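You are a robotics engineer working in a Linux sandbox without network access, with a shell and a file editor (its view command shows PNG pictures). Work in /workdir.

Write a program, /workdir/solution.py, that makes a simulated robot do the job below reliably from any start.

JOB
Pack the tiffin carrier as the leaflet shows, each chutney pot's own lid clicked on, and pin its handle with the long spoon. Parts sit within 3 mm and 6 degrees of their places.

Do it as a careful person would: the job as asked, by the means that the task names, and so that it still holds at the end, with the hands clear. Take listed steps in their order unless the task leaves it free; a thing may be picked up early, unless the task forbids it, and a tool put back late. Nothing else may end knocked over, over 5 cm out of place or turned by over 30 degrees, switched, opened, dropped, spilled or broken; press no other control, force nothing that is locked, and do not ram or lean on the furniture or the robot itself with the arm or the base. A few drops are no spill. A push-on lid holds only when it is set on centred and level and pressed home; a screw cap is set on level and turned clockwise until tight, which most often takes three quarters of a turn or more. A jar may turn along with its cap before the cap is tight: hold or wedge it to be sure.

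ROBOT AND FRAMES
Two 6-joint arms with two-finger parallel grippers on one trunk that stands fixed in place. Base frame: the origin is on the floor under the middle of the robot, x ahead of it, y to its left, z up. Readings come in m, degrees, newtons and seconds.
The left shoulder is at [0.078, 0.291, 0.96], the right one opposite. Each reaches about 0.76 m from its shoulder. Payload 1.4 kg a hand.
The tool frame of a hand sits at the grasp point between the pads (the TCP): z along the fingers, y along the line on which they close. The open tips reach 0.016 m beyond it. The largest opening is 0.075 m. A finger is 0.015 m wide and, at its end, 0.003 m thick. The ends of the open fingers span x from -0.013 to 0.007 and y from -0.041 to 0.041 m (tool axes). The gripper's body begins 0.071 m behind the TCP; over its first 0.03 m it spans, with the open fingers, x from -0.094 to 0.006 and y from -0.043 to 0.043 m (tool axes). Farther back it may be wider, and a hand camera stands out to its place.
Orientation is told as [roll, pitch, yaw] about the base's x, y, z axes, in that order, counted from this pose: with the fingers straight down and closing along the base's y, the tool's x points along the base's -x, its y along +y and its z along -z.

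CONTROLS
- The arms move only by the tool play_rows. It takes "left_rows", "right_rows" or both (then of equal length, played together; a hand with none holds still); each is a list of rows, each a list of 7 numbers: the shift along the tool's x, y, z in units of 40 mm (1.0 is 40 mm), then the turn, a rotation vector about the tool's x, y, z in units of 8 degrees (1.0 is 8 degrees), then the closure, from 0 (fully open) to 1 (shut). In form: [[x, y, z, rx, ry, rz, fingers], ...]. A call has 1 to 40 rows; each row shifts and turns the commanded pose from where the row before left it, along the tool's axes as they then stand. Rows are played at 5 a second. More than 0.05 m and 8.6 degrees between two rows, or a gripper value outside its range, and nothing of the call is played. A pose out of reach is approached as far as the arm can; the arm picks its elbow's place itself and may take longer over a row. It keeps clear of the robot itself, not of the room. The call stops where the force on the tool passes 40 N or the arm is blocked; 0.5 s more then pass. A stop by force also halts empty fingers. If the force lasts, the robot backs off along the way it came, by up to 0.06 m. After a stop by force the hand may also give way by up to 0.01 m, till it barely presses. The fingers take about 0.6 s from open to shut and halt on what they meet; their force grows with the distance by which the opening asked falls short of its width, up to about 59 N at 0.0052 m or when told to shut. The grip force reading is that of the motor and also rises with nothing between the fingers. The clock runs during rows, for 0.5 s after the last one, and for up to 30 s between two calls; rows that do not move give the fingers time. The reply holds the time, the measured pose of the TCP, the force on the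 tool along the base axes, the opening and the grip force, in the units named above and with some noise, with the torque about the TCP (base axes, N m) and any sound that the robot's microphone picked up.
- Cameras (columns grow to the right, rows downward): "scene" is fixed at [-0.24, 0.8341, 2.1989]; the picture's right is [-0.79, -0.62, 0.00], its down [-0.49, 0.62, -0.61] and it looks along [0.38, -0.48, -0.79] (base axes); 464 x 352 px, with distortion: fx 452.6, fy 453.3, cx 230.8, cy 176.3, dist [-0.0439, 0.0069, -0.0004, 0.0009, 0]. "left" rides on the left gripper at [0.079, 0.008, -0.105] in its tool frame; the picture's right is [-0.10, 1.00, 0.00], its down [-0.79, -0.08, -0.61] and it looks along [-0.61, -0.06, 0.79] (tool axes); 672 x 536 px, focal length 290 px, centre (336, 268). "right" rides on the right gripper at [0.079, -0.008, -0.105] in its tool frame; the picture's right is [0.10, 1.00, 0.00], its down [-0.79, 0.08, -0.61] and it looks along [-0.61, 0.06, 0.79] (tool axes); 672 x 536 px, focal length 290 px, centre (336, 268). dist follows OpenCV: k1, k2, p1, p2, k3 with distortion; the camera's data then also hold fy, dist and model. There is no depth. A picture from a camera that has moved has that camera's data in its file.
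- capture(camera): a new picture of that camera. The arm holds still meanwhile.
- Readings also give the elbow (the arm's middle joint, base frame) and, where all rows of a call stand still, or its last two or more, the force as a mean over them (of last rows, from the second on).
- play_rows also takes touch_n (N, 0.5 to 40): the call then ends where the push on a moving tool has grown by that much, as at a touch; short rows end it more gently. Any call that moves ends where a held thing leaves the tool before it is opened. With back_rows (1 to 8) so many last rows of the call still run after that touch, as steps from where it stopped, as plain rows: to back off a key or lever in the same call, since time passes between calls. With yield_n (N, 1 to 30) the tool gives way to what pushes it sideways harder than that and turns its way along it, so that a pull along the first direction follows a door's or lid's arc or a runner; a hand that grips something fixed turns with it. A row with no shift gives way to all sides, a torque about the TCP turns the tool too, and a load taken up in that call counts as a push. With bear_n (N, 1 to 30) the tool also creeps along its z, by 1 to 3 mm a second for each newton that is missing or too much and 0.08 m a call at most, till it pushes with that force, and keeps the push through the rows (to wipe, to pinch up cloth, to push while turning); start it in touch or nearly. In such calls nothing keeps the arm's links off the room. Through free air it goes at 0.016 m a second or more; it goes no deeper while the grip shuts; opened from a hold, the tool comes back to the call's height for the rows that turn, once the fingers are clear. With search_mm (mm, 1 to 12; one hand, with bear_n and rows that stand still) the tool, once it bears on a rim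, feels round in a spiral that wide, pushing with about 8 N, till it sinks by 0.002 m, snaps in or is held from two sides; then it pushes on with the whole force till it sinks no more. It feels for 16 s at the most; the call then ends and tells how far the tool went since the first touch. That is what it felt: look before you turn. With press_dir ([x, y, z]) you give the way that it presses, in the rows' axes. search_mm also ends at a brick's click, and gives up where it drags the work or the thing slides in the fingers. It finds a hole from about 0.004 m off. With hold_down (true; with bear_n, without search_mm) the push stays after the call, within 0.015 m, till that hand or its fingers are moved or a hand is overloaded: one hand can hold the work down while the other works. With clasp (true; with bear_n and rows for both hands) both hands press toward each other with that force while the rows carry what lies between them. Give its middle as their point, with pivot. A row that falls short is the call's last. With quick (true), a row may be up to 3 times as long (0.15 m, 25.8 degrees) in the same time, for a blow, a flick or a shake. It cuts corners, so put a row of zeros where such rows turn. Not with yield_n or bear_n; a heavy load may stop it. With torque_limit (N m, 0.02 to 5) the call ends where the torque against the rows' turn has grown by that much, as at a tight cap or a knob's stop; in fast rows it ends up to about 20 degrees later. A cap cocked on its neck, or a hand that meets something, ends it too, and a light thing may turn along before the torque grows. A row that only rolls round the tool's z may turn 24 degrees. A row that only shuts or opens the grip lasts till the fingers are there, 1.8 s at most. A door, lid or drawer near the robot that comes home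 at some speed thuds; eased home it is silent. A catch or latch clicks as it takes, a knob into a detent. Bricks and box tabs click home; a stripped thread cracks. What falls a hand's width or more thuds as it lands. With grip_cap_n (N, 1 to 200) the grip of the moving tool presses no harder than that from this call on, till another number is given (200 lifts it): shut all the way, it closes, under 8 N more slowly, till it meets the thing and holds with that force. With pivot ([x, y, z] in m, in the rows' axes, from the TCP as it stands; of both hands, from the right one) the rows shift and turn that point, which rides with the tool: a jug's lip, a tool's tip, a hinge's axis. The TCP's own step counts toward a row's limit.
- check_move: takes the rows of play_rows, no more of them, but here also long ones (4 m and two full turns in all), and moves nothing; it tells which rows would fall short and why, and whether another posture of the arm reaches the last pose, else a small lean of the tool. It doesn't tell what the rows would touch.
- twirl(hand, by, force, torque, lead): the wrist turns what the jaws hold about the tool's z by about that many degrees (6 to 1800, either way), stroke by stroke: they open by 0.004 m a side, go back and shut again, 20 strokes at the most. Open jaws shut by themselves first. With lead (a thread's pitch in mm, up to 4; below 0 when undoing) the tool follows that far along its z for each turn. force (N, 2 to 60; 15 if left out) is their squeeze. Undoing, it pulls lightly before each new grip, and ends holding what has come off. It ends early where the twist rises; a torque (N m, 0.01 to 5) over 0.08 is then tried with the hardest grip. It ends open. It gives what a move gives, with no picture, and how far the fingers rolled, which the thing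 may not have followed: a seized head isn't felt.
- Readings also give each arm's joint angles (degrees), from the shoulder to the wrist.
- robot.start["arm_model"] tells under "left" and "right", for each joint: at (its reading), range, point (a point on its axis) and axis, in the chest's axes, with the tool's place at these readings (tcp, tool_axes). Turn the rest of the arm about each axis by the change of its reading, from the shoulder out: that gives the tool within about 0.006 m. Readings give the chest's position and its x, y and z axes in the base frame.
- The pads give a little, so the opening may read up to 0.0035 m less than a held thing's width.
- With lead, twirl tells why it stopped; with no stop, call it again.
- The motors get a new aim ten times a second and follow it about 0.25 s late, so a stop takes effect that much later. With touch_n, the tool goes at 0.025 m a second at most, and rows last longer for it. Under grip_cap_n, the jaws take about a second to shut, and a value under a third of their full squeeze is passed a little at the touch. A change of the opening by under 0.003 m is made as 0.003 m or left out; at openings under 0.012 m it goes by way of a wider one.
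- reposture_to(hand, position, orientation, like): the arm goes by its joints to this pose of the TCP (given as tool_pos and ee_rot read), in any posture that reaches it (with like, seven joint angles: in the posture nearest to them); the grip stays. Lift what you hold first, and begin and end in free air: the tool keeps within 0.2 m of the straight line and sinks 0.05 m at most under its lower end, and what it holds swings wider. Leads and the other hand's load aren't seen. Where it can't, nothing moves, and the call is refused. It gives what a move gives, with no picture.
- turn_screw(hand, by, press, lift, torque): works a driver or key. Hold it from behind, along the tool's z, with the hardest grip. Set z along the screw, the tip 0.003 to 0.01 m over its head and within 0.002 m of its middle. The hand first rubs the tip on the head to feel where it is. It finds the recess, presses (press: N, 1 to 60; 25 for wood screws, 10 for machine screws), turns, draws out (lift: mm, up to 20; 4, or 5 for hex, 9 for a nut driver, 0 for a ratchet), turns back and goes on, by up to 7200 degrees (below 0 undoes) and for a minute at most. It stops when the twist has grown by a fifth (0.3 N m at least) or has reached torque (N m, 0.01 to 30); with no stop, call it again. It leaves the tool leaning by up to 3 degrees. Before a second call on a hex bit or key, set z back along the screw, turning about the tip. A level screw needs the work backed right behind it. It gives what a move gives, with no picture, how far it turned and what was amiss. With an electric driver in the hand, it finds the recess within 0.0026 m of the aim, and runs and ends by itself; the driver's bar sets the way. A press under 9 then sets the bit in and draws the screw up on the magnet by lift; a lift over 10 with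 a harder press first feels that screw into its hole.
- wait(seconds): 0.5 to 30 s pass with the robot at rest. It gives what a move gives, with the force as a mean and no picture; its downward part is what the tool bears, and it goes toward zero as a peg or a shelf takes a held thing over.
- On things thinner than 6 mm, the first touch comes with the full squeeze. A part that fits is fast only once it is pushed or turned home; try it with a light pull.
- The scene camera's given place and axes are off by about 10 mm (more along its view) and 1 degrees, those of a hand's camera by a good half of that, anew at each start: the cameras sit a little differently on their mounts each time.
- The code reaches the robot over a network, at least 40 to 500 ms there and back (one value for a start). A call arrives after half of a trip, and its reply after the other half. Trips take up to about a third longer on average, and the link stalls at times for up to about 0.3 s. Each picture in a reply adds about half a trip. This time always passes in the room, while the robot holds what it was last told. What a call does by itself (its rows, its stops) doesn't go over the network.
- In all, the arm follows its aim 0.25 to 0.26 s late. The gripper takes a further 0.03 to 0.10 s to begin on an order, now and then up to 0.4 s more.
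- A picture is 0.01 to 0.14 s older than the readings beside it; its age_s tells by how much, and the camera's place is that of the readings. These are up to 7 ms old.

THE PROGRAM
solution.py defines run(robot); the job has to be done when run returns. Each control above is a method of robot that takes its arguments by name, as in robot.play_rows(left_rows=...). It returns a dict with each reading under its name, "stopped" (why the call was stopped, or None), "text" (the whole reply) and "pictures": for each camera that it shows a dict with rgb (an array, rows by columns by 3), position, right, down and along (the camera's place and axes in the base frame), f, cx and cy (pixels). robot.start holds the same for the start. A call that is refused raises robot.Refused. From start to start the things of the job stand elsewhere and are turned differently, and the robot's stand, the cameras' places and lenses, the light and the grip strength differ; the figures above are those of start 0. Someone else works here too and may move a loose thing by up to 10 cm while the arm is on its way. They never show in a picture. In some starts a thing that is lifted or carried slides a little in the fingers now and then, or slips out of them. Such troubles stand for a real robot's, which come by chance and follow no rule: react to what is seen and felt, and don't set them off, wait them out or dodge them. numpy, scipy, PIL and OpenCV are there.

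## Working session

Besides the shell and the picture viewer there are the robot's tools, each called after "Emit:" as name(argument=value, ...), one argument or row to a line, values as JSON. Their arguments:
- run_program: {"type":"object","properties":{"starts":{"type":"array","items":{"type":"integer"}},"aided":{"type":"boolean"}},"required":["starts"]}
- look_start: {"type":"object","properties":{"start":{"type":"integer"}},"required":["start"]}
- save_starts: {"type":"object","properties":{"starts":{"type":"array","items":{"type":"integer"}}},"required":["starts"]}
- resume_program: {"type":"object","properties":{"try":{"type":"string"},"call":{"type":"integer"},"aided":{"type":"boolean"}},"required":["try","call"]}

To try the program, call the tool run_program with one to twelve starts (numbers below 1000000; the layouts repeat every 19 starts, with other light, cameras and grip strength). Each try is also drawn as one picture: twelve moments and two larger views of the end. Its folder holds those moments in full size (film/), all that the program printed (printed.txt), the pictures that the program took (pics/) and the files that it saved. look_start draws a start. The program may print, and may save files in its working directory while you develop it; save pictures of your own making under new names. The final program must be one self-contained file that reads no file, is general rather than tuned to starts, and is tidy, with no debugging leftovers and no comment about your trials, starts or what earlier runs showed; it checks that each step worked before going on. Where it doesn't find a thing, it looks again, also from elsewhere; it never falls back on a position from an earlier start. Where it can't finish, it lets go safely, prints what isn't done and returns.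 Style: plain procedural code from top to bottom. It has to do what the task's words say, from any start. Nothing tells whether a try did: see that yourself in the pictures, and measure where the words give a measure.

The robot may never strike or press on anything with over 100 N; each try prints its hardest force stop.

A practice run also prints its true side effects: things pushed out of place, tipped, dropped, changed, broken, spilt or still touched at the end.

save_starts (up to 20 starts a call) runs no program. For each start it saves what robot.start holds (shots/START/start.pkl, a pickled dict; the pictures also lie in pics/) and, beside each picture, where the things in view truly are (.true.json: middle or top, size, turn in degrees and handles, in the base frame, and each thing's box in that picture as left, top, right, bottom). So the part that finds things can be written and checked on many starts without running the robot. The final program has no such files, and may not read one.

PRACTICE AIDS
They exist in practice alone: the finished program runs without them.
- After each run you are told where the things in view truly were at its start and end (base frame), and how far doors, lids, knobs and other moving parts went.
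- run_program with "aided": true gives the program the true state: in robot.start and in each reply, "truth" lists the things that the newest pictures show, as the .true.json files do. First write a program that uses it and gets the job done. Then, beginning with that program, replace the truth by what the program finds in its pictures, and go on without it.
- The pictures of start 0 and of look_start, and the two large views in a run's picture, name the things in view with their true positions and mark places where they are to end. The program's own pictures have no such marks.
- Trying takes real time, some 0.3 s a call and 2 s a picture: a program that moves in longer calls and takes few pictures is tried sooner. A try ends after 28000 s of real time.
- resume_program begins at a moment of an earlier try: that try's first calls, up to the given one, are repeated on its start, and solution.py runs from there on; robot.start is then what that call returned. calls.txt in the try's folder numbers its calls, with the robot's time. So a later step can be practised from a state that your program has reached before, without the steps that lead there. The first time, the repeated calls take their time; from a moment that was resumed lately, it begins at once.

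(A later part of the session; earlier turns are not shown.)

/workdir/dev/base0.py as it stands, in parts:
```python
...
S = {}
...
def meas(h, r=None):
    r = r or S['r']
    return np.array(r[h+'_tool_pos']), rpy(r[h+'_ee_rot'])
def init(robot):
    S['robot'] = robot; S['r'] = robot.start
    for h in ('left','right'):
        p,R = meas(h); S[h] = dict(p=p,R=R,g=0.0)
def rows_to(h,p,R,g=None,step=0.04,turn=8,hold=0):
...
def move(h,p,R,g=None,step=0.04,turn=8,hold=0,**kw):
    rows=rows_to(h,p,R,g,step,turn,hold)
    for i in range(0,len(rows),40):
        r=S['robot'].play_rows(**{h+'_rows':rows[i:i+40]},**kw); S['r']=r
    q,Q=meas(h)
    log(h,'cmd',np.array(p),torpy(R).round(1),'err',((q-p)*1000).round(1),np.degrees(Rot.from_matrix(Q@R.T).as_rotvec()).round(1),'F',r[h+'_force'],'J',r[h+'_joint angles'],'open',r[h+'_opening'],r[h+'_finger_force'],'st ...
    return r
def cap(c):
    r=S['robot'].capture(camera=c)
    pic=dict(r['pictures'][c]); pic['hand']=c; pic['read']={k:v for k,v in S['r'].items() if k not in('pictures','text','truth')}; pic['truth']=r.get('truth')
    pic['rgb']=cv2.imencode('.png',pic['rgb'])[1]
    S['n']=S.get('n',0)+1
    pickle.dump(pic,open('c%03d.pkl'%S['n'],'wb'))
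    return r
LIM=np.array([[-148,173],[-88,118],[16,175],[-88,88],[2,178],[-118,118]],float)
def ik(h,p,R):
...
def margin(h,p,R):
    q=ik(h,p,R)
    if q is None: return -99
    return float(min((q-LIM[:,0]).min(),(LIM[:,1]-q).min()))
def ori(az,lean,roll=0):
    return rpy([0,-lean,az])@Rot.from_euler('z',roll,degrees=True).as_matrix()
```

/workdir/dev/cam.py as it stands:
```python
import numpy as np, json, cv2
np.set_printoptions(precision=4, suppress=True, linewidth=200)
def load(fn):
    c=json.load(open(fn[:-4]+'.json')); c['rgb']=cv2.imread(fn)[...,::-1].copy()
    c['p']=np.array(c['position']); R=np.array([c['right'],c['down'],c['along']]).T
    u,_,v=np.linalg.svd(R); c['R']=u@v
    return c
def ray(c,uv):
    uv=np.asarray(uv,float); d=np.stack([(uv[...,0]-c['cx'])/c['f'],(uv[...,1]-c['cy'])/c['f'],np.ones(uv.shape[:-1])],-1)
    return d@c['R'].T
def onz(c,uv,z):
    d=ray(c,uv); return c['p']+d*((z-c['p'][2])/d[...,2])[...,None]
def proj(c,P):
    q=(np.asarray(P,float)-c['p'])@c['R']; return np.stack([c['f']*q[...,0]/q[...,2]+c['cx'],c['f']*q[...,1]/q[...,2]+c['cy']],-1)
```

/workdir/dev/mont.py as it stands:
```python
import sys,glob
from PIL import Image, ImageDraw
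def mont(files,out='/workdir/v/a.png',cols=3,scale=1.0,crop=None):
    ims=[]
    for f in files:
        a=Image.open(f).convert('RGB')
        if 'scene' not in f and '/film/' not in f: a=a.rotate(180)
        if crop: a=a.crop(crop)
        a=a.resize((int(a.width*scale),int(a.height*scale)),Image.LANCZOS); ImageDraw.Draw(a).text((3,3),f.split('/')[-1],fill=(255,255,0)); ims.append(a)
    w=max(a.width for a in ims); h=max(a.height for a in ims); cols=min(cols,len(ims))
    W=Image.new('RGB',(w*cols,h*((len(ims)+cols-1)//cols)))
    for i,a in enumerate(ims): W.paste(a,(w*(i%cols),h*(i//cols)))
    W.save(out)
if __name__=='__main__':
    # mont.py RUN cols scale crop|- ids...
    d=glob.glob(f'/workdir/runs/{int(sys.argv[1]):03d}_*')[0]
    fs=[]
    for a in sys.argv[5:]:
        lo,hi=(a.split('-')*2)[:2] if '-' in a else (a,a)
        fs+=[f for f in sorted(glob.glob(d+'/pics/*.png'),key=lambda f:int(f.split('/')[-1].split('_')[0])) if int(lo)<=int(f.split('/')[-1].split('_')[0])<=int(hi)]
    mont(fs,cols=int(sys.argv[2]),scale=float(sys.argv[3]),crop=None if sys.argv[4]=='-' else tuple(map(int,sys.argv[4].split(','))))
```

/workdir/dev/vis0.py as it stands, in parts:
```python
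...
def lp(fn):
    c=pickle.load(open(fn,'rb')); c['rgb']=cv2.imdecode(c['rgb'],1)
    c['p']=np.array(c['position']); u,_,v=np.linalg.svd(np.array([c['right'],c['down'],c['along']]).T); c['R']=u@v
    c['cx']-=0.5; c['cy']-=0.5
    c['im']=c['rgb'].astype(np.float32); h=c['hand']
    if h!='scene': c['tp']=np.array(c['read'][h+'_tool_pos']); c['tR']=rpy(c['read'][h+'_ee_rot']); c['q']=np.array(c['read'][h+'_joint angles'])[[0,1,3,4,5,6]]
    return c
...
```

View /workdir/v/a.png

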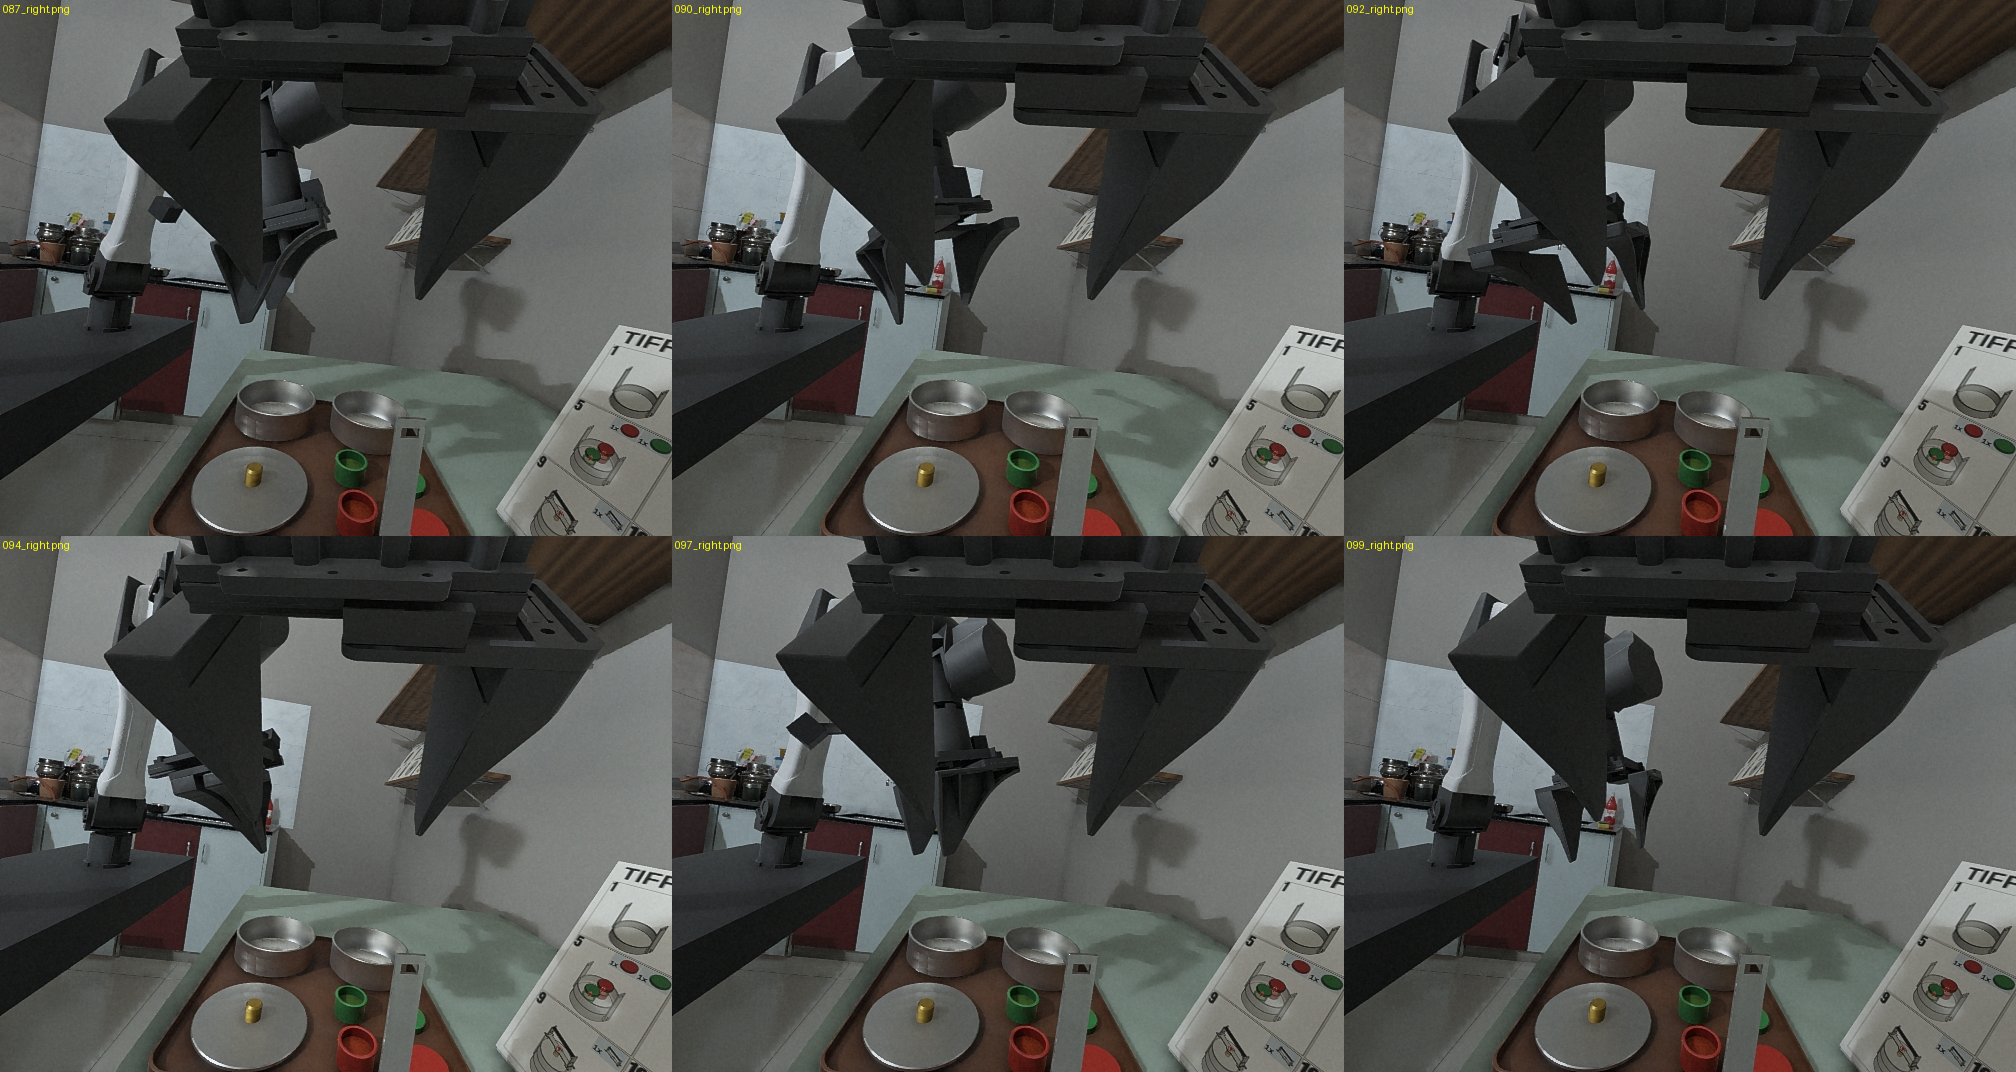

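```bash
cd /workdir/dev; cat > e5.py <<'E'
def run(robot):
    init(robot); rng=np.random.default_rng(0); D=[]
    P={'right':np.array([0.56,-0.3,0.89]),'left':np.array([0.56,0.35,0.87])}
    for h in P: move(h,P[h],ori(0,25))
    x=np.zeros(6)
    for i in range(160):
        sc=rng.choice([0.3,1,3,8]); d=rng.normal(size=6)*sc*[1,1,1,.2,.2,.2]*(rng.random(6)<0.6)
        x=np.clip(x+d,-np.array([15,15,15,4,4,4]),[15,15,15,4,4,4])
        R=Rot.from_rotvec(np.radians(x[3:])).as_matrix()@ori(0,25)
        rows={h+'_rows':rows_to(h,P[h]+x[:3]/1000,R,step=0.01,hold=1) for h in P}
        S['r']=r=robot.play_rows(**rows)
        D.append({h:(S[h]['p'],S[h]['R'],*meas(h),r[h+'_joint angles'],r[h+'_force']) for h in P})
    pickle.dump(D,open('D.pkl','wb'))
    if abs(robot.start['left_tool_pos'][1]-LY)>0.002: return
    move('right',[0.40,-0.3,1.0],ori(40,20))
    move('left',[0.36,0.2,0.98],ori(-30,40))
    move('left',[0.37,-0.09,0.87],ori(-50,65))
    move('right',[0.42,-0.07,1.03],ori(40,20))
    for roll,g in ((0,0),(45,0),(45,1),(90,0),(-45,0),(-45,1)):
        move('left',[0.37,-0.09,0.87],ori(-50,65,roll),g,hold=4); cap('right')
E
python3 -c "
from base0 import *
print('LY=',pickle.load(open('../shots/13/start.pkl','rb'))['left_tool_pos'][1])" > ly.py; cat base0.py ly.py e5.py > ../solution.py; python3 -c "
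from base0 import *
print(margin('right',[0.42,-0.07,1.03],ori(40,20)),[margin('left',[0.37,-0.09,0.87],ori(-50,65,r)) for r in (0,45,90,-45,-90)])"
```

```text
13.177045848727019 [47.88766881913864, 46.63783660985996, 31.98254276100016, 46.01946794801168, 30.145466747804534]
```

Emit:
run_program(
  starts=[13,5],
  aided=true,
)

```text
start 13: the program ran to its end; ended at 250 s after 178 calls; force stops 0; side effects: none; picture: runs/007_start13/film.png
truly, at the start (base frame, m): tiffin carrier middle [0.566, 0.041, 0.826], turned -90.0 degrees; idli middle [0.448, -0.119, 0.753], turned -88.0 degrees; idli middle [0.45, -0.195, 0.753], turned -88.0 degrees; idli middle [0.452, -0.271, 0.753], turned -88.0 degrees; idli middle [0.455, -0.347, 0.753], turned -88.0 degrees; steel tier middle [0.436, 0.428, 0.767], turned -90.0 degrees; steel tier middle [0.602, 0.428, 0.767], turned -90.0 degrees; mint chutney pot middle [0.56, 0.31, 0.757], turned -90.0 degrees; tomato chutney pot middle [0.56, 0.234, 0.757], turned -90.0 degrees; vada middle [0.534, -0.136, 0.754], turned -88.0 degrees; vada middle [0.537, -0.231, 0.754], turned -88.0 degrees; vada middle [0.54, -0.326, 0.754], turned -88.0 degrees; tiffin lid middle [0.436, 0.272, 0.757], turned -90.0 degrees; carrying handle middle [0.629, -0.228, 0.777], turned -88.0 degrees; long tiffin spoon middle [0.384, -0.234, 0.754], turned -88.0 degrees; green pot lid middle [0.64, 0.31, 0.749], turned -90.0 degrees
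truly, at the end (base frame, m): tiffin carrier middle [0.566, 0.041, 0.826], turned -90.0 degrees; idli middle [0.448, -0.119, 0.753], turned -88.0 degrees; idli middle [0.45, -0.195, 0.753], turned -88.0 degrees; idli middle [0.452, -0.271, 0.753], turned -88.0 degrees; idli middle [0.455, -0.347, 0.753], turned -88.0 degrees; steel tier middle [0.436, 0.428, 0.767], turned -90.0 degrees; steel tier middle [0.602, 0.428, 0.767], turned -90.0 degrees; mint chutney pot middle [0.56, 0.31, 0.757], turned -90.0 degrees; tomato chutney pot middle [0.56, 0.234, 0.757], turned -90.0 degrees; vada middle [0.534, -0.136, 0.754], turned -88.0 degrees; vada middle [0.537, -0.231, 0.754], turned -88.0 degrees; vada middle [0.54, -0.326, 0.754], turned -88.0 degrees; tiffin lid middle [0.436, 0.272, 0.757], turned -90.0 degrees; carrying handle middle [0.629, -0.228, 0.777], turned -88.0 degrees; long tiffin spoon middle [0.384, -0.234, 0.754], turned -88.0 degrees; green pot lid middle [0.64, 0.31, 0.749], turned -90.0 degrees

start 5: the program ran to its end; ended at 185 s after 162 calls; force stops 0; side effects: none; picture: runs/007_start5/film.png
truly, at the start (base frame, m): tiffin carrier middle [0.563, 0.006, 0.826], turned -85.0 degrees; idli middle [0.452, -0.166, 0.753], turned -90.0 degrees; idli middle [0.452, -0.242, 0.753], turned -90.0 degrees; idli middle [0.452, -0.318, 0.753], turned -90.0 degrees; idli middle [0.452, -0.394, 0.753], turned -90.0 degrees; steel tier middle [0.434, 0.37, 0.767], turned -92.0 degrees; steel tier middle [0.6, 0.365, 0.767], turned -92.0 degrees; mint chutney pot middle [0.554, 0.248, 0.757], turned -92.0 degrees; tomato chutney pot middle [0.552, 0.172, 0.757], turned -92.0 degrees; vada middle [0.538, -0.185,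 0.754], turned -90.0 degrees; vada middle [0.538, -0.28, 0.754], turned -90.0 degrees; vada middle [0.538, -0.375, 0.754], turned -90.0 degrees; tiffin lid middle [0.429, 0.214, 0.757], turned -92.0 degrees; carrying handle middle [0.63, -0.28, 0.777], turned -90.0 degrees; long tiffin spoon middle [0.385, -0.279, 0.754], turned -90.0 degrees; green pot lid middle [0.634, 0.246, 0.749], turned -92.0 degrees
truly, at the end (base frame, m): tiffin carrier middle [0.563, 0.006, 0.826], turned -85.0 degrees; idli middle [0.452, -0.166, 0.753], turned -90.0 degrees; idli middle [0.452, -0.242, 0.753], turned -90.0 degrees; idli middle [0.452, -0.318, 0.753], turned -90.0 degrees; idli middle [0.452, -0.394, 0.753], turned -90.0 degrees; steel tier middle [0.434, 0.37, 0.767], turned -92.0 degrees; steel tier middle [0.6, 0.365, 0.767], turned -92.0 degrees; mint chutney pot middle [0.554, 0.248, 0.757], turned -92.0 degrees; tomato chutney pot middle [0.552, 0.172, 0.757], turned -92.0 degrees; vada middle [0.538, -0.185, 0.754], turned -90.0 degrees; vada middle [0.538, -0.28, 0.754], turned -90.0 degrees; vada middle [0.538, -0.375, 0.754], turned -90.0 degrees; tiffin lid middle [0.429, 0.214, 0.757], turned -92.0 degrees; carrying handle middle [0.63, -0.28, 0.777], turned -90.0 degrees; long tiffin spoon middle [0.385, -0.279, 0.754], turned -90.0 degrees; green pot lid middle [0.634, 0.246, 0.749], turned -92.0 degrees
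```

```bash
cd /workdir/dev; python3 -c "
from mont import *
mont(sorted(glob.glob('../runs/007_start13/pics/*.png'))[3:],crop=(0,150,672,536))"; python3 -c "import matplotlib; print(matplotlib.__version__)"; cat > an5.py <<'E'
from base0 import *
img=np.full((4*230,6*310,3),255,np.uint8); k=0
for st in (13,5):
  D=pickle.load(open(f'../runs/007_start{st}/D.pkl','rb'))
  for h in('left','right'):
    qc=np.array([ik(h,d[h][0],d[h][1]) for d in D]); qm=np.array([ik(h,d[h][2],d[h][3]) for d in D])
    for j in range(6):
        x=qc[1:,j]-qm[:-1,j]; y=qc[1:,j]-qm[1:,j]; dc=np.diff(qc[:,j])
        ox,oy=j*310+155,k*230+115
        cv2.line(img,(ox-150,oy),(ox+150,oy),(0,0,0)); cv2.line(img,(ox,oy-100),(ox,oy+100),(0,0,0))
        for a,b,c in zip(x,y,dc): cv2.circle(img,(int(ox+np.clip(a,-2,2)*75),int(oy-b*100)),2,(0,0,255) if c>0 else (255,0,0),-1)
    k+=1
cv2.imwrite('../v/b.png',img)
E
python3 an5.py
```

```text
Traceback (most recent call last):
  File "<string>", line 1, in <module>
    import matplotlib; print(matplotlib.__version__)
    ^^^^^^^^^^^^^^^^^
ModuleNotFoundError: No module named 'matplotlib'
```

View /workdir/v/a.png

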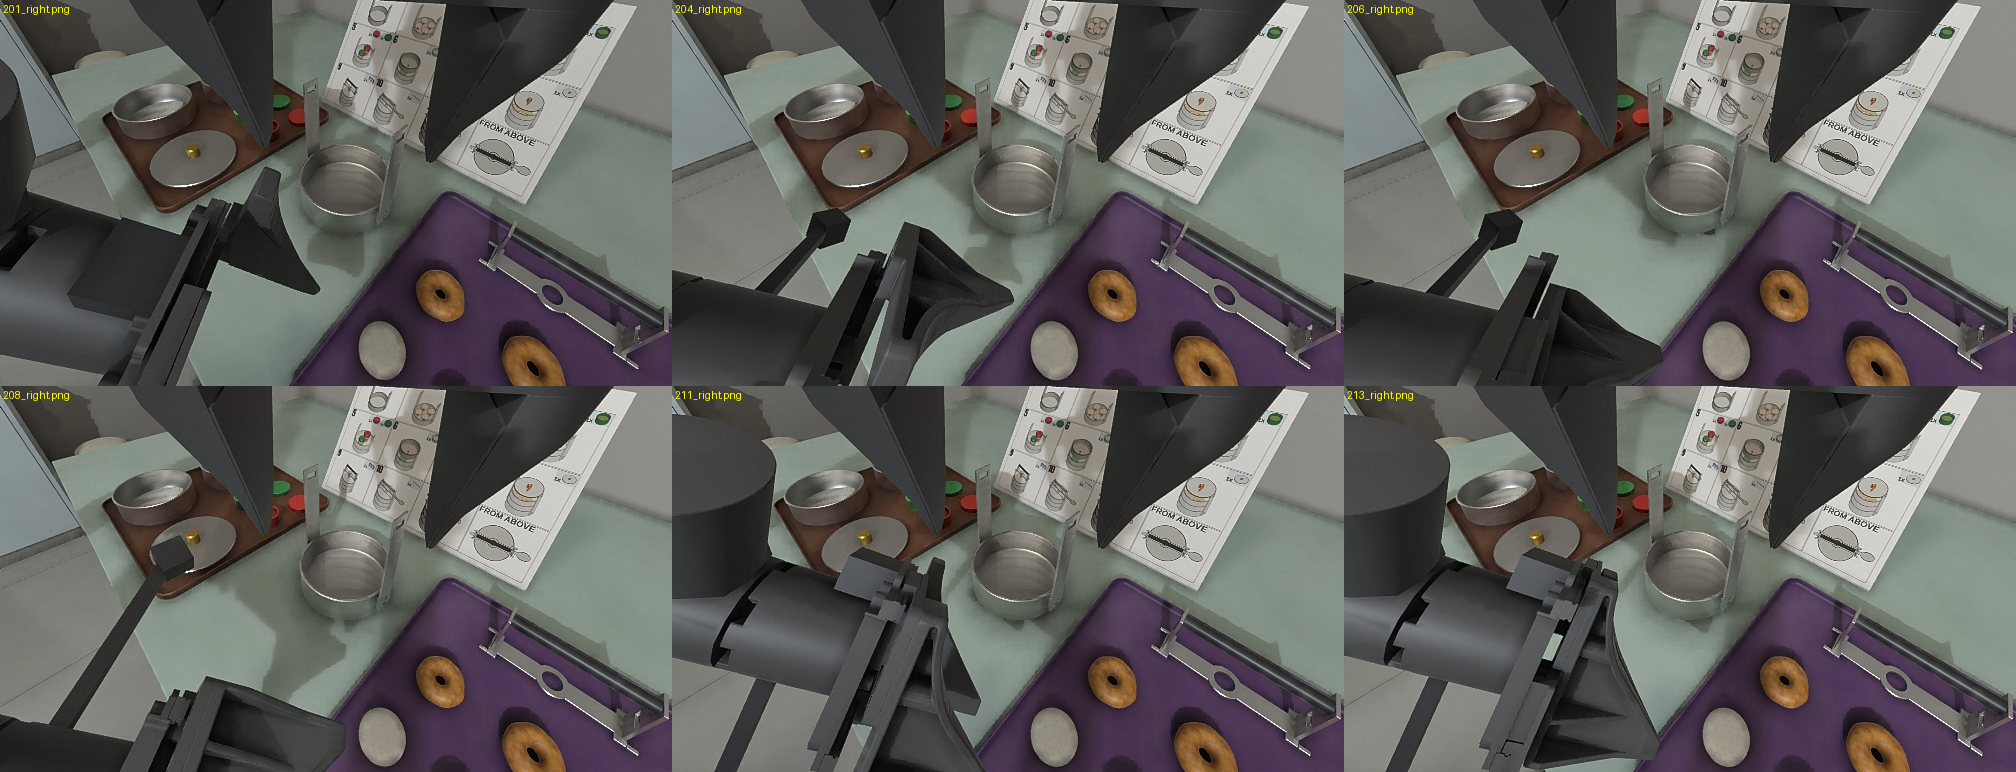

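View /workdir/v/b.png

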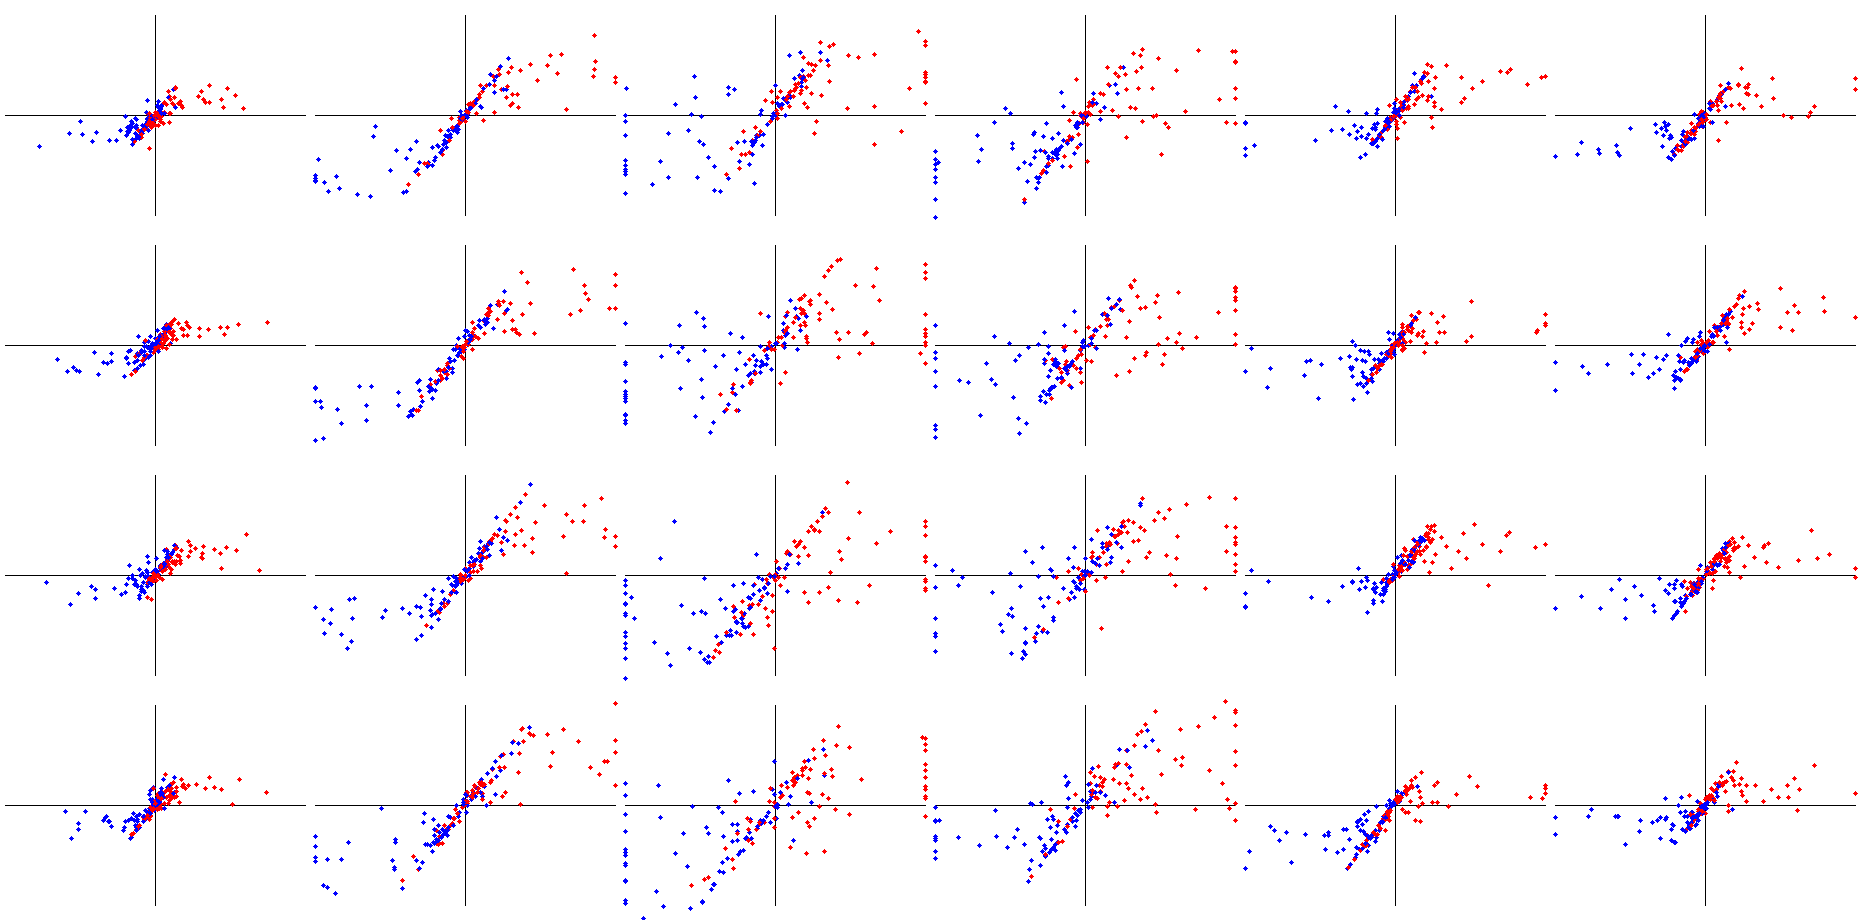

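```bash
cd /workdir
python3 - <<'E'
import sys; sys.path.append('dev')
from vis0 import *
ims=[]
for i in (1,2,3,4):
    c=lp(f'runs/005_start1/c00{i}.pkl'); print(c['read']['right_opening'])
    a=(255*(c['rgb'][200:500,:,::-1]/160.).clip(0,1)**0.6).astype(np.uint8); a=cv2.resize(a,None,fx=1.5,fy=1.5,interpolation=cv2.INTER_CUBIC); ims.append(a)
cv2.imwrite('v/a.png',np.vstack([np.hstack(ims[:2]),np.hstack(ims[2:])]))
E
```

```text
0.0752
0.05
0.026
0.002
```

View /workdir/v/a.png

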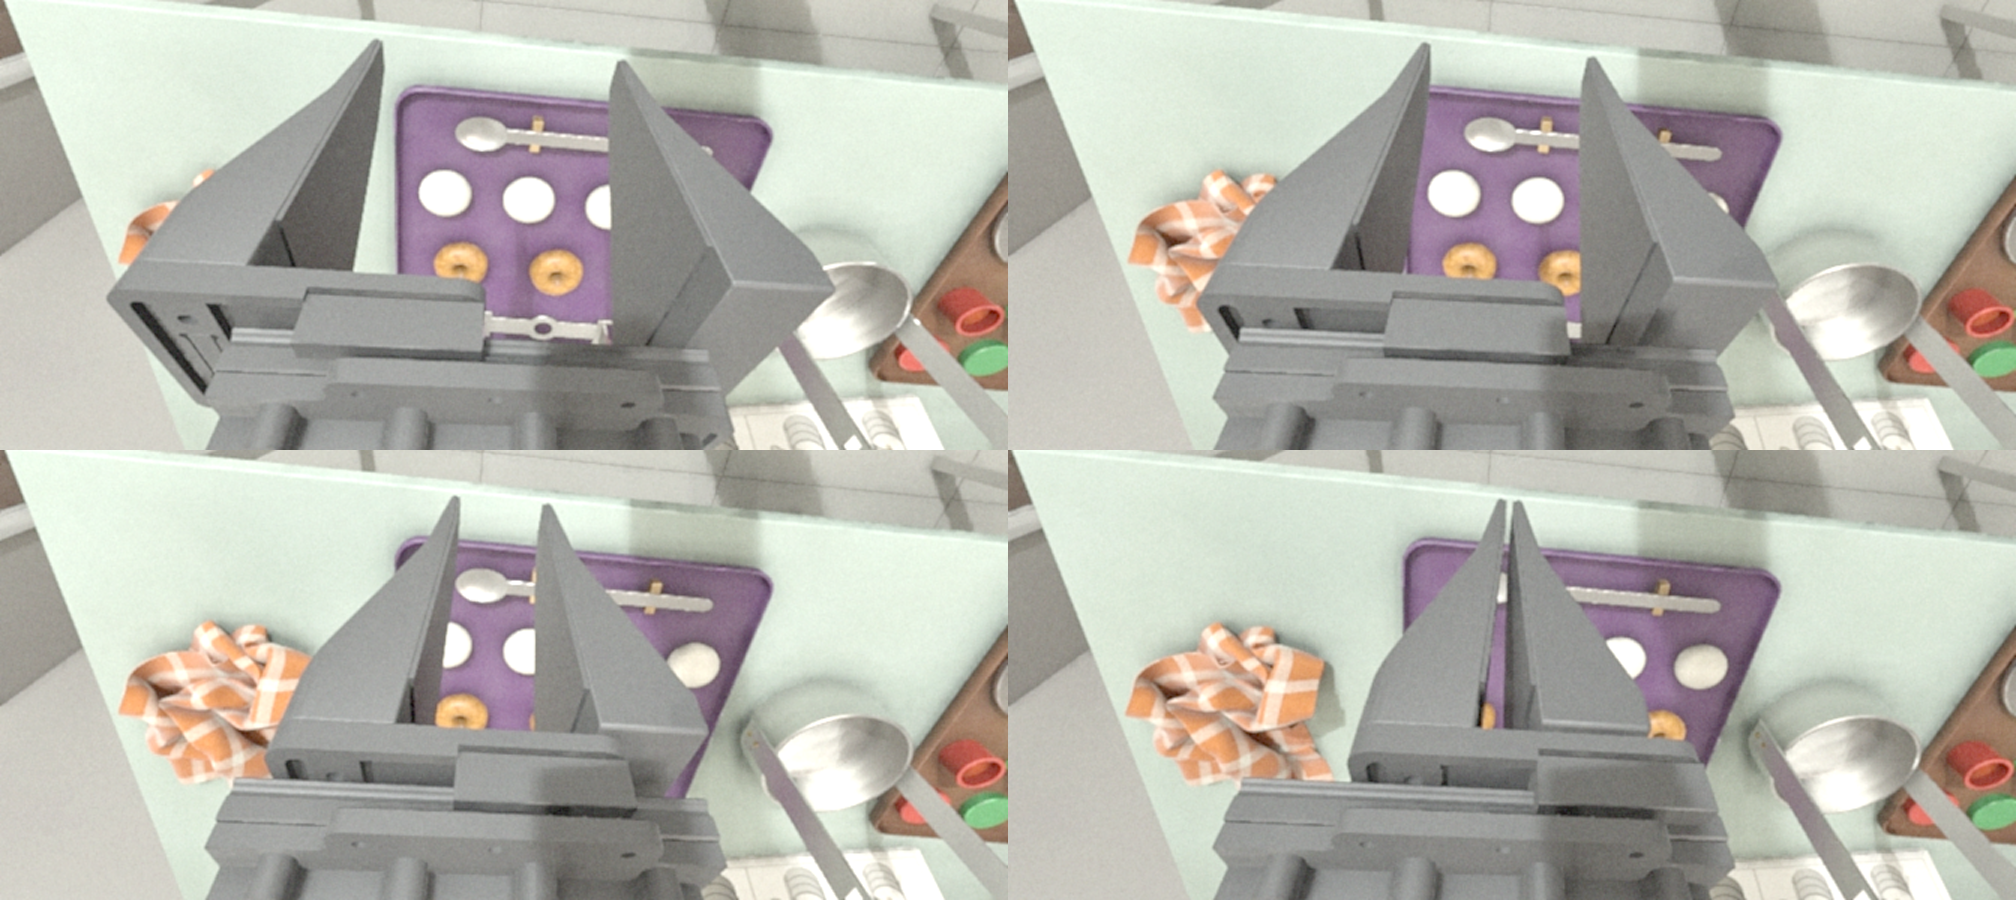

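```bash
cd /workdir/dev; cat > fing.py <<'E'
from vis0 import *
W=[.0752,.05,.026,.002]
obs={'A':dict(tipo=[(374,41),(414,45),(452,48),(492,51)],tipi=[(382,42),(422,46),(459,49),(498,52)],back=[(383,70),(422,72),(459,75)],pad=[(282,218),(349,224),(412,230),(470,236)],b1=[(335,88),(386,95),(430,100),(472,110)],b2=[(196,183),(262,190),(318,197),(378,205)],c1=[(130,262),(210,268),(282,270),(355,273)],c2=[(108,297),(192,303),(268,308),(342,312)],far=[(355,260),(402,264),(441,268)]),
'B':dict(tipi=[(618,62),(579,59),(542,56),(505,52)],tipo=[(626,63),(587,60),(550,57),(514,54)],back=[(610,88),(574,85),(538,82)],far=[(611,282),(573,278),(535,275)],pad=[(709,246),(646,242),(586,238),(525,235)],b1=[(650,118),(607,115),(566,112),(525,108)],b2=[(812,255),(750,250),(692,247),(636,245)],c2=[(832,288),(768,284),(705,280),(645,280)])}
c=lp('../runs/005_start1/c001.pkl'); cam=dict(c,p=c['tR'].T@(c['p']-c['tp']),R=c['tR'].T@c['R'])
for h in ('left','right'):
    ps=[];Rs=[]
    for s in range(19):
        d=pickle.load(open(f'../shots/{s}/start.pkl','rb')); k=d['pictures'][h]; tR=np.array(d['arm_model'][h]['tool_axes']).T; tR=np.array(d['chest axes']).T@tR
        ps.append(tR.T@(k['position']-d[h+'_tool_pos'])); Rs.append(tR.T@np.array([k['right'],k['down'],k['along']]).T)
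    print(h,np.mean(ps,0)*1000,np.std(ps,0)*1000,np.mean(Rs,0).T,np.std(Rs,0).max())
print([ (pickle.load(open(f'../shots/{s}/start.pkl','rb'))['pictures']['left']['f']) for s in range(19)])
for f,sg in(('A',-1),('B',1)):
    for n,U in obs[f].items():
        U=np.array(U)/1.5+[0,200]
        r=least_squares(lambda x:(proj(cam,np.array([x/1000+[0,sg*w/2,0] for w in W[:len(U)]]))-U).ravel(),np.zeros(3))
        print(f,n,r.x.round(1),r.fun.std().round(1))
E
python3 fing.py
```

```text
left [  78.9646    7.8406 -104.8828] [0.9084 0.6391 0.7512] [[-0.0976  0.9952  0.0001]
 [-0.7871 -0.0771 -0.612 ]
 [-0.6091 -0.0598  0.7909]] 0.0008517784782018843
right [  79.2692   -7.8871 -103.7195] [0.6482 0.5613 0.2012] [[ 0.0973  0.9953  0.    ]
 [-0.7871  0.077  -0.612 ]
 [-0.6091  0.0595  0.7909]] 0.0007629019963813348
[289.9, 289.9, 289.9, 289.9, 289.9, 289.9, 289.9, 289.9, 289.9, 289.9, 289.9, 289.9, 289.9, 289.9, 289.9, 289.9, 289.9, 289.9, 289.9]
A tipo [ 8.5 -3.4 14. ] 0.4
A tipi [ 7.3 -1.4 15.8] 0.3
A back [-1.7 -1.2 14.1] 0.2
A pad [  6.   -5.8 -51.5] 1.3
A b1 [  6.9  -7.5 -11.1] 2.1
A b2 [  5.7 -25.7 -44.5] 2.0
A c1 [  8.9 -25.2 -63.2] 0.5
A c2 [  6.7 -26.  -68.5] 0.8
A far [-36.3  -1.1 -33.5] 0.9
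B tipi [ 8.  -1.1 14.6] 0.2
B tipo [ 7.5  1.8 15.3] 0.2
B back [-2.7 -0.7 15.2] 0.2
B far [-46.7   1.9 -28.9] 0.6
B pad [  9.    2.5 -53.5] 0.2
B b1 [ 3.2  5.1 -7. ] 0.2
B b2 [  7.6  24.6 -53.1] 0.7
B c2 [  7.3  24.7 -60.2] 0.7
```

```bash
cd /workdir/dev
cat > feas.py <<'E'
import numpy as np
from scipy.spatial.transform import Rotation as Rot
np.set_printoptions(precision=1, suppress=True, linewidth=200)
R0=np.diag([-1.,1,-1]); LIM=np.array([[-148,173],[-88,118],[20,175],[-88,88],[2,178],[-118,118]],float)
def ik(s,p,R):
    W=p-166.3*R[...,2]-44*R[...,0]-[60,300*s,960]; z=R[...,2]
    a=np.arctan2(W[...,1],W[...,0]); c,n=np.cos(a),np.sin(a)
    phi=np.arctan2(-z[...,2],z[...,0]*c+z[...,1]*n); side=np.arcsin(np.clip(z[...,1]*c-z[...,0]*n,-1,1))
    r=np.hypot(W[...,0],W[...,1])-20-74*np.cos(phi); u=W[...,2]+74*np.sin(phi); l1,l2=264,np.hypot(245,60)
    e=np.arccos(np.clip((r*r+u*u-l1*l1-l2*l2)/(2*l1*l2),-1,1)); q1=np.arctan2(r,u)-np.arctan2(l2*np.sin(e),l1+l2*np.cos(e)); q2=e+np.arctan2(60,245)
    x0=-np.stack([np.sin(phi)*c,np.sin(phi)*n,np.cos(phi)],-1)
    roll=np.arctan2((np.cross(x0,R[...,0])*z).sum(-1),(x0*R[...,0]).sum(-1))
    return np.degrees(np.stack([-s*a,q1,q2,phi+np.pi/2-q1-q2,np.pi/2+s*side,-s*roll],-1))
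def margin(s,p,R):
    q=ik(s,p,R); return np.minimum(q-LIM[:,0],LIM[:,1]-q).min(-1)
def mx(*a):
    o=a[0]
    for b in a[1:]: o=np.maximum(o,b)
    return o
def gap(p,R,w,P):
    L=((P[None]-p[:,None])@R).astype(np.float32); x,y,z=L[...,0],abs(L[...,1]),L[...,2]; t=y-w/2
    f=mx(-t,x-7,z-16,-70-z,(-x-2.5-0.84*(15.5-z))*.766,np.minimum(t-2.7-.15*(16-z),99) if 0 else np.minimum(t-2.7-.15*(16-z),(t-6-.48*(-9-z))*.9),t-26)
    b=mx(abs(x+43.5)-50.5,t-26,abs(z+64)-7); r=mx(abs(x+44)-50,y-43,abs(z+86)-15); m=mx(np.hypot(x+44,y)-31,z+85)
    c=mx(abs(x-30)-72,y-20,abs(z+117)-14)
    return np.minimum.reduce([f,b,r,m,c]).min(1)
def ring(c,r,z,n=72):
    a=np.linspace(0,2*np.pi,n,endpoint=False); return np.stack([c[0]+r*np.cos(a),c[1]+r*np.sin(a),z+0*a],1)
def study(s,C,yaw,places,rad,zc,rim,tilts,leans,zg=10):
    Q=Rot.from_euler('z',yaw,degrees=True).as_matrix(); C=np.array([*C,0.]); out=[]
    G=np.stack(np.meshgrid(tilts,leans,np.arange(-180,180,10)),-1).reshape(-1,3)
    R=Rot.from_euler('ZXY',np.c_[G[:,2],G[:,0],-G[:,1]],degrees=True).as_matrix()@R0
    up=np.array([[sx*70,y,z] for sx in(-1,1) for y in(-12.5,0,12.5) for z in np.arange(rim,914,6)])
    for i,pl in enumerate(places):
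        P=np.concatenate([ring((0,0),65,rim),up]+[ring(o,rad,zc,24) for j,o in enumerate(places) if j!=i])@Q.T+C
        p=Q@[*pl,zc]+C-R@[1.5,0,zg]
        ok=(margin(s,p,R)>5)&(margin(s,p+[0,0,rim-zc+18],R)>5)
        if not ok.any(): out.append('none'); continue
        g=np.min([gap(p[ok]+[0,0,d],R[ok],2*rad+5,P) for d in(0,20,50)],0); k=np.argmax(np.minimum(g,8)-.05*abs(G[ok][:,0])); out.append('%5.1f %s'%(g[k],G[ok][k]))
    print(C[:2],yaw,' | '.join(out))
if __name__=='__main__':
  ID=[(26.2,26.2),(-26.2,26.2),(-26.2,-26.2),(26.2,-26.2)]; VA=[(0,33),(-28.6,-16.5),(28.6,-16.5)]
  for tilts in ([0],[-10,-5,0,5,10]):
    print('idli',tilts)
    for C,y in (((566,74),-90),((540,0),-90),((500,0),-90),((450,0),-90),((400,0),-90),((400,60),-90),((380,-50),-90),((400,0),-50),((400,60),-45),((450,0),-50)): study(-1,C,y,ID,23,753,786,tilts,np.arange(-20,46,5))
  print('vada')
  for C,y in (((566,74),-90),((540,0),-90),((500,0),-90),((450,0),-90),((400,0),-90),((400,60),-90),((400,0),-50),((400,60),-45)): study(-1,C,y,VA,26,839,872,[-10,-5,0,5,10],np.arange(5,46,5))
  print('pot')
  for C,y in (((526,-68),-90),((540,0),-90),((400,0),-90),((400,-50),-90),((400,0),-50),((400,60),-45)): study(1,C,y,[(0,30),(0,-30)],22,804,829,[0],np.arange(15,46,5))
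E
python3 feas.py
```

```text
idli [0]
[566.  74.] -90  -7.7 [ 0 45  0] |  -1.7 [ 0 45 40] |  -2.3 [ 0 45 40] |  -3.1 [  0  45 -10]
[540.   0.] -90  -5.7 [  0  30 -20] |  -1.7 [ 0 45 40] |  -2.3 [ 0 45 40] |  -2.3 [ 0 15 60]
[500.   0.] -90  -0.2 [  0 -10 150] |  -1.7 [ 0 45 40] |   0.9 [  0   5 -60] |   0.9 [ 0  5 60]
[450.   0.] -90   0.9 [  0   5 120] |  -1.7 [ 0 45 40] |   0.9 [  0   5 -60] |   0.9 [ 0  5 60]
[400.   0.] -90   0.9 [  0   5 120] |  -1.7 [ 0 45 40] |   0.9 [  0   5 -60] |   0.9 [ 0  5 60]
[400.  60.] -90   0.9 [  0   5 120] |  -1.7 [ 0 45 40] |   0.9 [  0   5 -60] |   0.9 [ 0  5 60]
[380. -50.] -90   0.9 [  0   5 120] |  -1.7 [ 0 45 40] |   0.9 [  0   5 -60] |   0.9 [ 0  5 60]
[400.   0.] -50  -0.6 [  0   0 150] |  -0.6 [  0   0 -70] |   0.9 [  0   5 -20] |   0.9 [  0   5 100]
[400.  60.] -45  -0.7 [  0   0 150] |  -0.7 [  0   0 -60] |   2.2 [ 0 -5 10] |   0.7 [  0  10 100]
[450.   0.] -50  -0.6 [  0   0 150] |  -0.6 [  0   0 -70] |   0.9 [  0   5 -20] |   0.9 [  0   5 100]
idli [-10, -5, 0, 5, 10]
[566.  74.] -90  -3.1 [-5 45  0] |   0.9 [ 5 45 40] |   0.1 [-10  35  40] |  -0.8 [ 10  40 -30]
[540.   0.] -90   1.3 [ -5 -15 140] |   2.1 [10 30 40] |   0.3 [ 10  15 -30] |   0.3 [-10  15  30]
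[500.   0.] -90   1.9 [ -5 -10 140] |   2.1 [10 30 40] |   2.1 [-10  30 140] |   0.9 [ 0  5 60]
[450.   0.] -90   1.9 [ -5 -10 140] |   2.1 [10 30 40] |   2.1 [-10  30 140] |   0.9 [ 0  5 60]
[400.   0.] -90   1.9 [ -5 -10 140] |   2.1 [10 30 40] |   1.9 [ -5 -10 -40] |   1.9 [  5 -10  40]
[400.  60.] -90   1.9 [ -5 -10 140] |   2.1 [10 30 40] |   2.1 [-10  30 140] |   0.9 [ 0  5 60]
[380. -50.] -90   1.9 [ -5 -10 140] |   2.1 [10 30 40] |   1.9 [ -5 -10 -40] |   1.9 [  5 -10  40]
[400.   0.] -50   2.1 [-10  30   0] |   2.1 [10 30 80] |   1.9 [ -5 -10   0] |   1.9 [  5 -10  80]
[400.  60.] -45   2.2 [-10  30  10] |   2.2 [10 30 80] |   2.2 [ 0 -5 10] |   0.7 [  0  10 100]
[450.   0.] -50   2.1 [-10  30   0] |   2.1 [10 30 80] |   0.9 [  0   5 -20] |   0.9 [  0   5 100]
vada
[566.  74.] -90  -0.2 [-5 45 30] |  -0.7 [-10  45  30] |  -0.7 [ 10  45 -30]
[540.   0.] -90  10.2 [ 0 40  0] |  -0.7 [-10  30  30] |  -0.7 [ 10  15 -30]
[500.   0.] -90  10.2 [ 0 40  0] |   1.8 [  0  30 100] |   0.8 [-5 10 60]
[450.   0.] -90  10.2 [ 0 40  0] |   6.8 [ -5  35 130] |   4.5 [ 0  5 60]
[400.   0.] -90  10.2 [ 0 40  0] |   6.9 [  5  40 120] |   4.5 [ 0  5 60]
[400.  60.] -90  10.2 [ 0 40  0] |   6.9 [  5  40 120] |   4.5 [ 0  5 60]
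[400.   0.] -50  10.2 [ 0 40 40] |   4.5 [  0   5 -20] |   4.5 [  0   5 100]
[400.  60.] -45   8.5 [ 0 40 40] |   4.6 [  0   5 -20] |   4.6 [  0   5 110]
pot
[526. -68.] -90  11.1 [  0  40 -10] |   2.3 [  0  25 -10]
[540.   0.] -90   9.0 [  0  30 -10] |   5.3 [ 0 20  0]
[400.   0.] -90   9.4 [ 0 25  0] |   7.1 [ 0 15  0]
[400. -50.] -90   9.4 [ 0 25  0] |   7.1 [ 0 15  0]
[400.   0.] -50   9.4 [ 0 25 40] |   9.4 [   0   25 -140]
[400.  60.] -45   8.9 [ 0 25 40] |   8.9 [   0   25 -140]
```

```bash
cd /workdir/dev; cat > e6.py <<'E'
def run(robot):
    init(robot)
    t=[t for t in robot.start['truth'] if t['name']=='tiffin carrier'][0]
    c=np.array(t['centre']); az=t['yaw']+90; Q=Rot.from_euler('z',az,degrees=True).as_matrix()
    u=c+Q@[0.005,0.0715,0]; h='left'
    move('right',[0.35,-0.3,0.98],ori(30,20))
    move(h,[u[0],u[1],0.96],ori(az,35))
    move(h,[u[0],u[1],0.88],ori(az,35),step=0.01); cap(h)
    move(h,[u[0],u[1],0.88],ori(az,35),1,hold=4); cap(h)
    move(h,[u[0],u[1],0.905],ori(az,35),step=0.005,hold=2); cap('right')
    move(h,[0.41,u[1],0.905],ori(20,35),step=0.01,turn=3,hold=2); cap('right')
    move(h,[0.41,u[1],0.875],ori(20,35),step=0.004,hold=2)
    move(h,[0.41,u[1],0.875],ori(20,35),0.5,hold=4)
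    move(h,[0.41,u[1],0.97],ori(20,35),step=0.01); cap('right')
    move(h,[0.5,0.2,0.99],ori(-30,45))
    move(h,[0.64,-0.03,0.97],ori(-30,70),0)
    move('right',[0.50,-0.13,1.08],ori(50,45))
    for roll,g in ((0,0),(45,0),(45,1),(90,0),(-45,0),(-45,1)):
        move('left',[0.62,-0.03,0.97],ori(-30,70,roll),g,hold=4); cap('right')
    move('left',[0.60,0.0,0.97],ori(-90,85,0),0,hold=4); cap('right')
    move('left',[0.60,0.0,0.97],ori(-90,85,90),0,hold=4); cap('right')
    move('left',[0.60,0.0,0.97],ori(-90,85,-60),0,hold=4); cap('right')
E
cat base0.py e6.py > ../solution.py; python3 -c "
from base0 import *
print(margin('right',[0.50,-0.13,1.08],ori(50,45)),[margin('left',[0.62,-0.03,0.97],ori(-30,70,r)) for r in (0,45,90,-45,-90)],[margin('left',[0.60,0.0,0.97],ori(-90,85,r)) for r in (0,90,-60)])"; sed -i 's/\[0.60,0.0,0.97\],ori(-90,85/[0.54,-0.02,0.97],ori(-75,80/' ../solution.py;  python3 -c "
from base0 import *
print([margin('left',[0.54,-0.02,0.97],ori(-75,80,r)) for r in (0,90,-60)])"
```

```text
33.04295384822168 [60.84946635265783, 63.53907079535678, 29.97544134360932, 63.826502450321456, 29.516359753990344] [13.18085673635904, 10.161458926485906, 12.157129333819155]
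[35.22973288355545, 15.7576607460405, 32.437970428567176]
```

Emit:
run_program(
  starts=[13],
  aided=true,
)

```text
start 13: the program ran to its end; ended at 72 s after 35 calls; force stops 0; side effects: none; picture: runs/008_start13/film.png
truly, at the start (base frame, m): tiffin carrier middle [0.566, 0.041, 0.826], turned -90.0 degrees; idli middle [0.448, -0.119, 0.753], turned -88.0 degrees; idli middle [0.45, -0.195, 0.753], turned -88.0 degrees; idli middle [0.452, -0.271, 0.753], turned -88.0 degrees; idli middle [0.455, -0.347, 0.753], turned -88.0 degrees; steel tier middle [0.436, 0.428, 0.767], turned -90.0 degrees; steel tier middle [0.602, 0.428, 0.767], turned -90.0 degrees; mint chutney pot middle [0.56, 0.31, 0.757], turned -90.0 degrees; tomato chutney pot middle [0.56, 0.234, 0.757], turned -90.0 degrees; vada middle [0.534, -0.136, 0.754], turned -88.0 degrees; vada middle [0.537, -0.231, 0.754], turned -88.0 degrees; vada middle [0.54, -0.326, 0.754], turned -88.0 degrees; tiffin lid middle [0.436, 0.272, 0.757], turned -90.0 degrees; carrying handle middle [0.629, -0.228, 0.777], turned -88.0 degrees; long tiffin spoon middle [0.384, -0.234, 0.754], turned -88.0 degrees; green pot lid middle [0.64, 0.31, 0.749], turned -90.0 degrees
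truly, at the end (base frame, m): tiffin carrier middle [0.428, 0.045, 0.826], turned -75.0 degrees; idli middle [0.448, -0.119, 0.753], turned -88.0 degrees; idli middle [0.45, -0.195, 0.753], turned -88.0 degrees; idli middle [0.452, -0.271, 0.753], turned -88.0 degrees; idli middle [0.455, -0.347, 0.753], turned -88.0 degrees; steel tier middle [0.436, 0.428, 0.767], turned -90.0 degrees; steel tier middle [0.602, 0.428, 0.767], turned -90.0 degrees; mint chutney pot middle [0.56, 0.31, 0.757], turned -90.0 degrees; tomato chutney pot middle [0.56, 0.234, 0.757], turned -90.0 degrees; vada middle [0.534, -0.136, 0.754], turned -88.0 degrees; vada middle [0.537, -0.231, 0.754], turned -88.0 degrees; vada middle [0.54, -0.326, 0.754], turned -88.0 degrees; tiffin lid middle [0.436, 0.272, 0.757], turned -90.0 degrees; carrying handle middle [0.629, -0.228, 0.777], turned -88.0 degrees; long tiffin spoon middle [0.384, -0.234, 0.754], turned -88.0 degrees; green pot lid middle [0.64, 0.31, 0.749], turned -90.0 degrees
```

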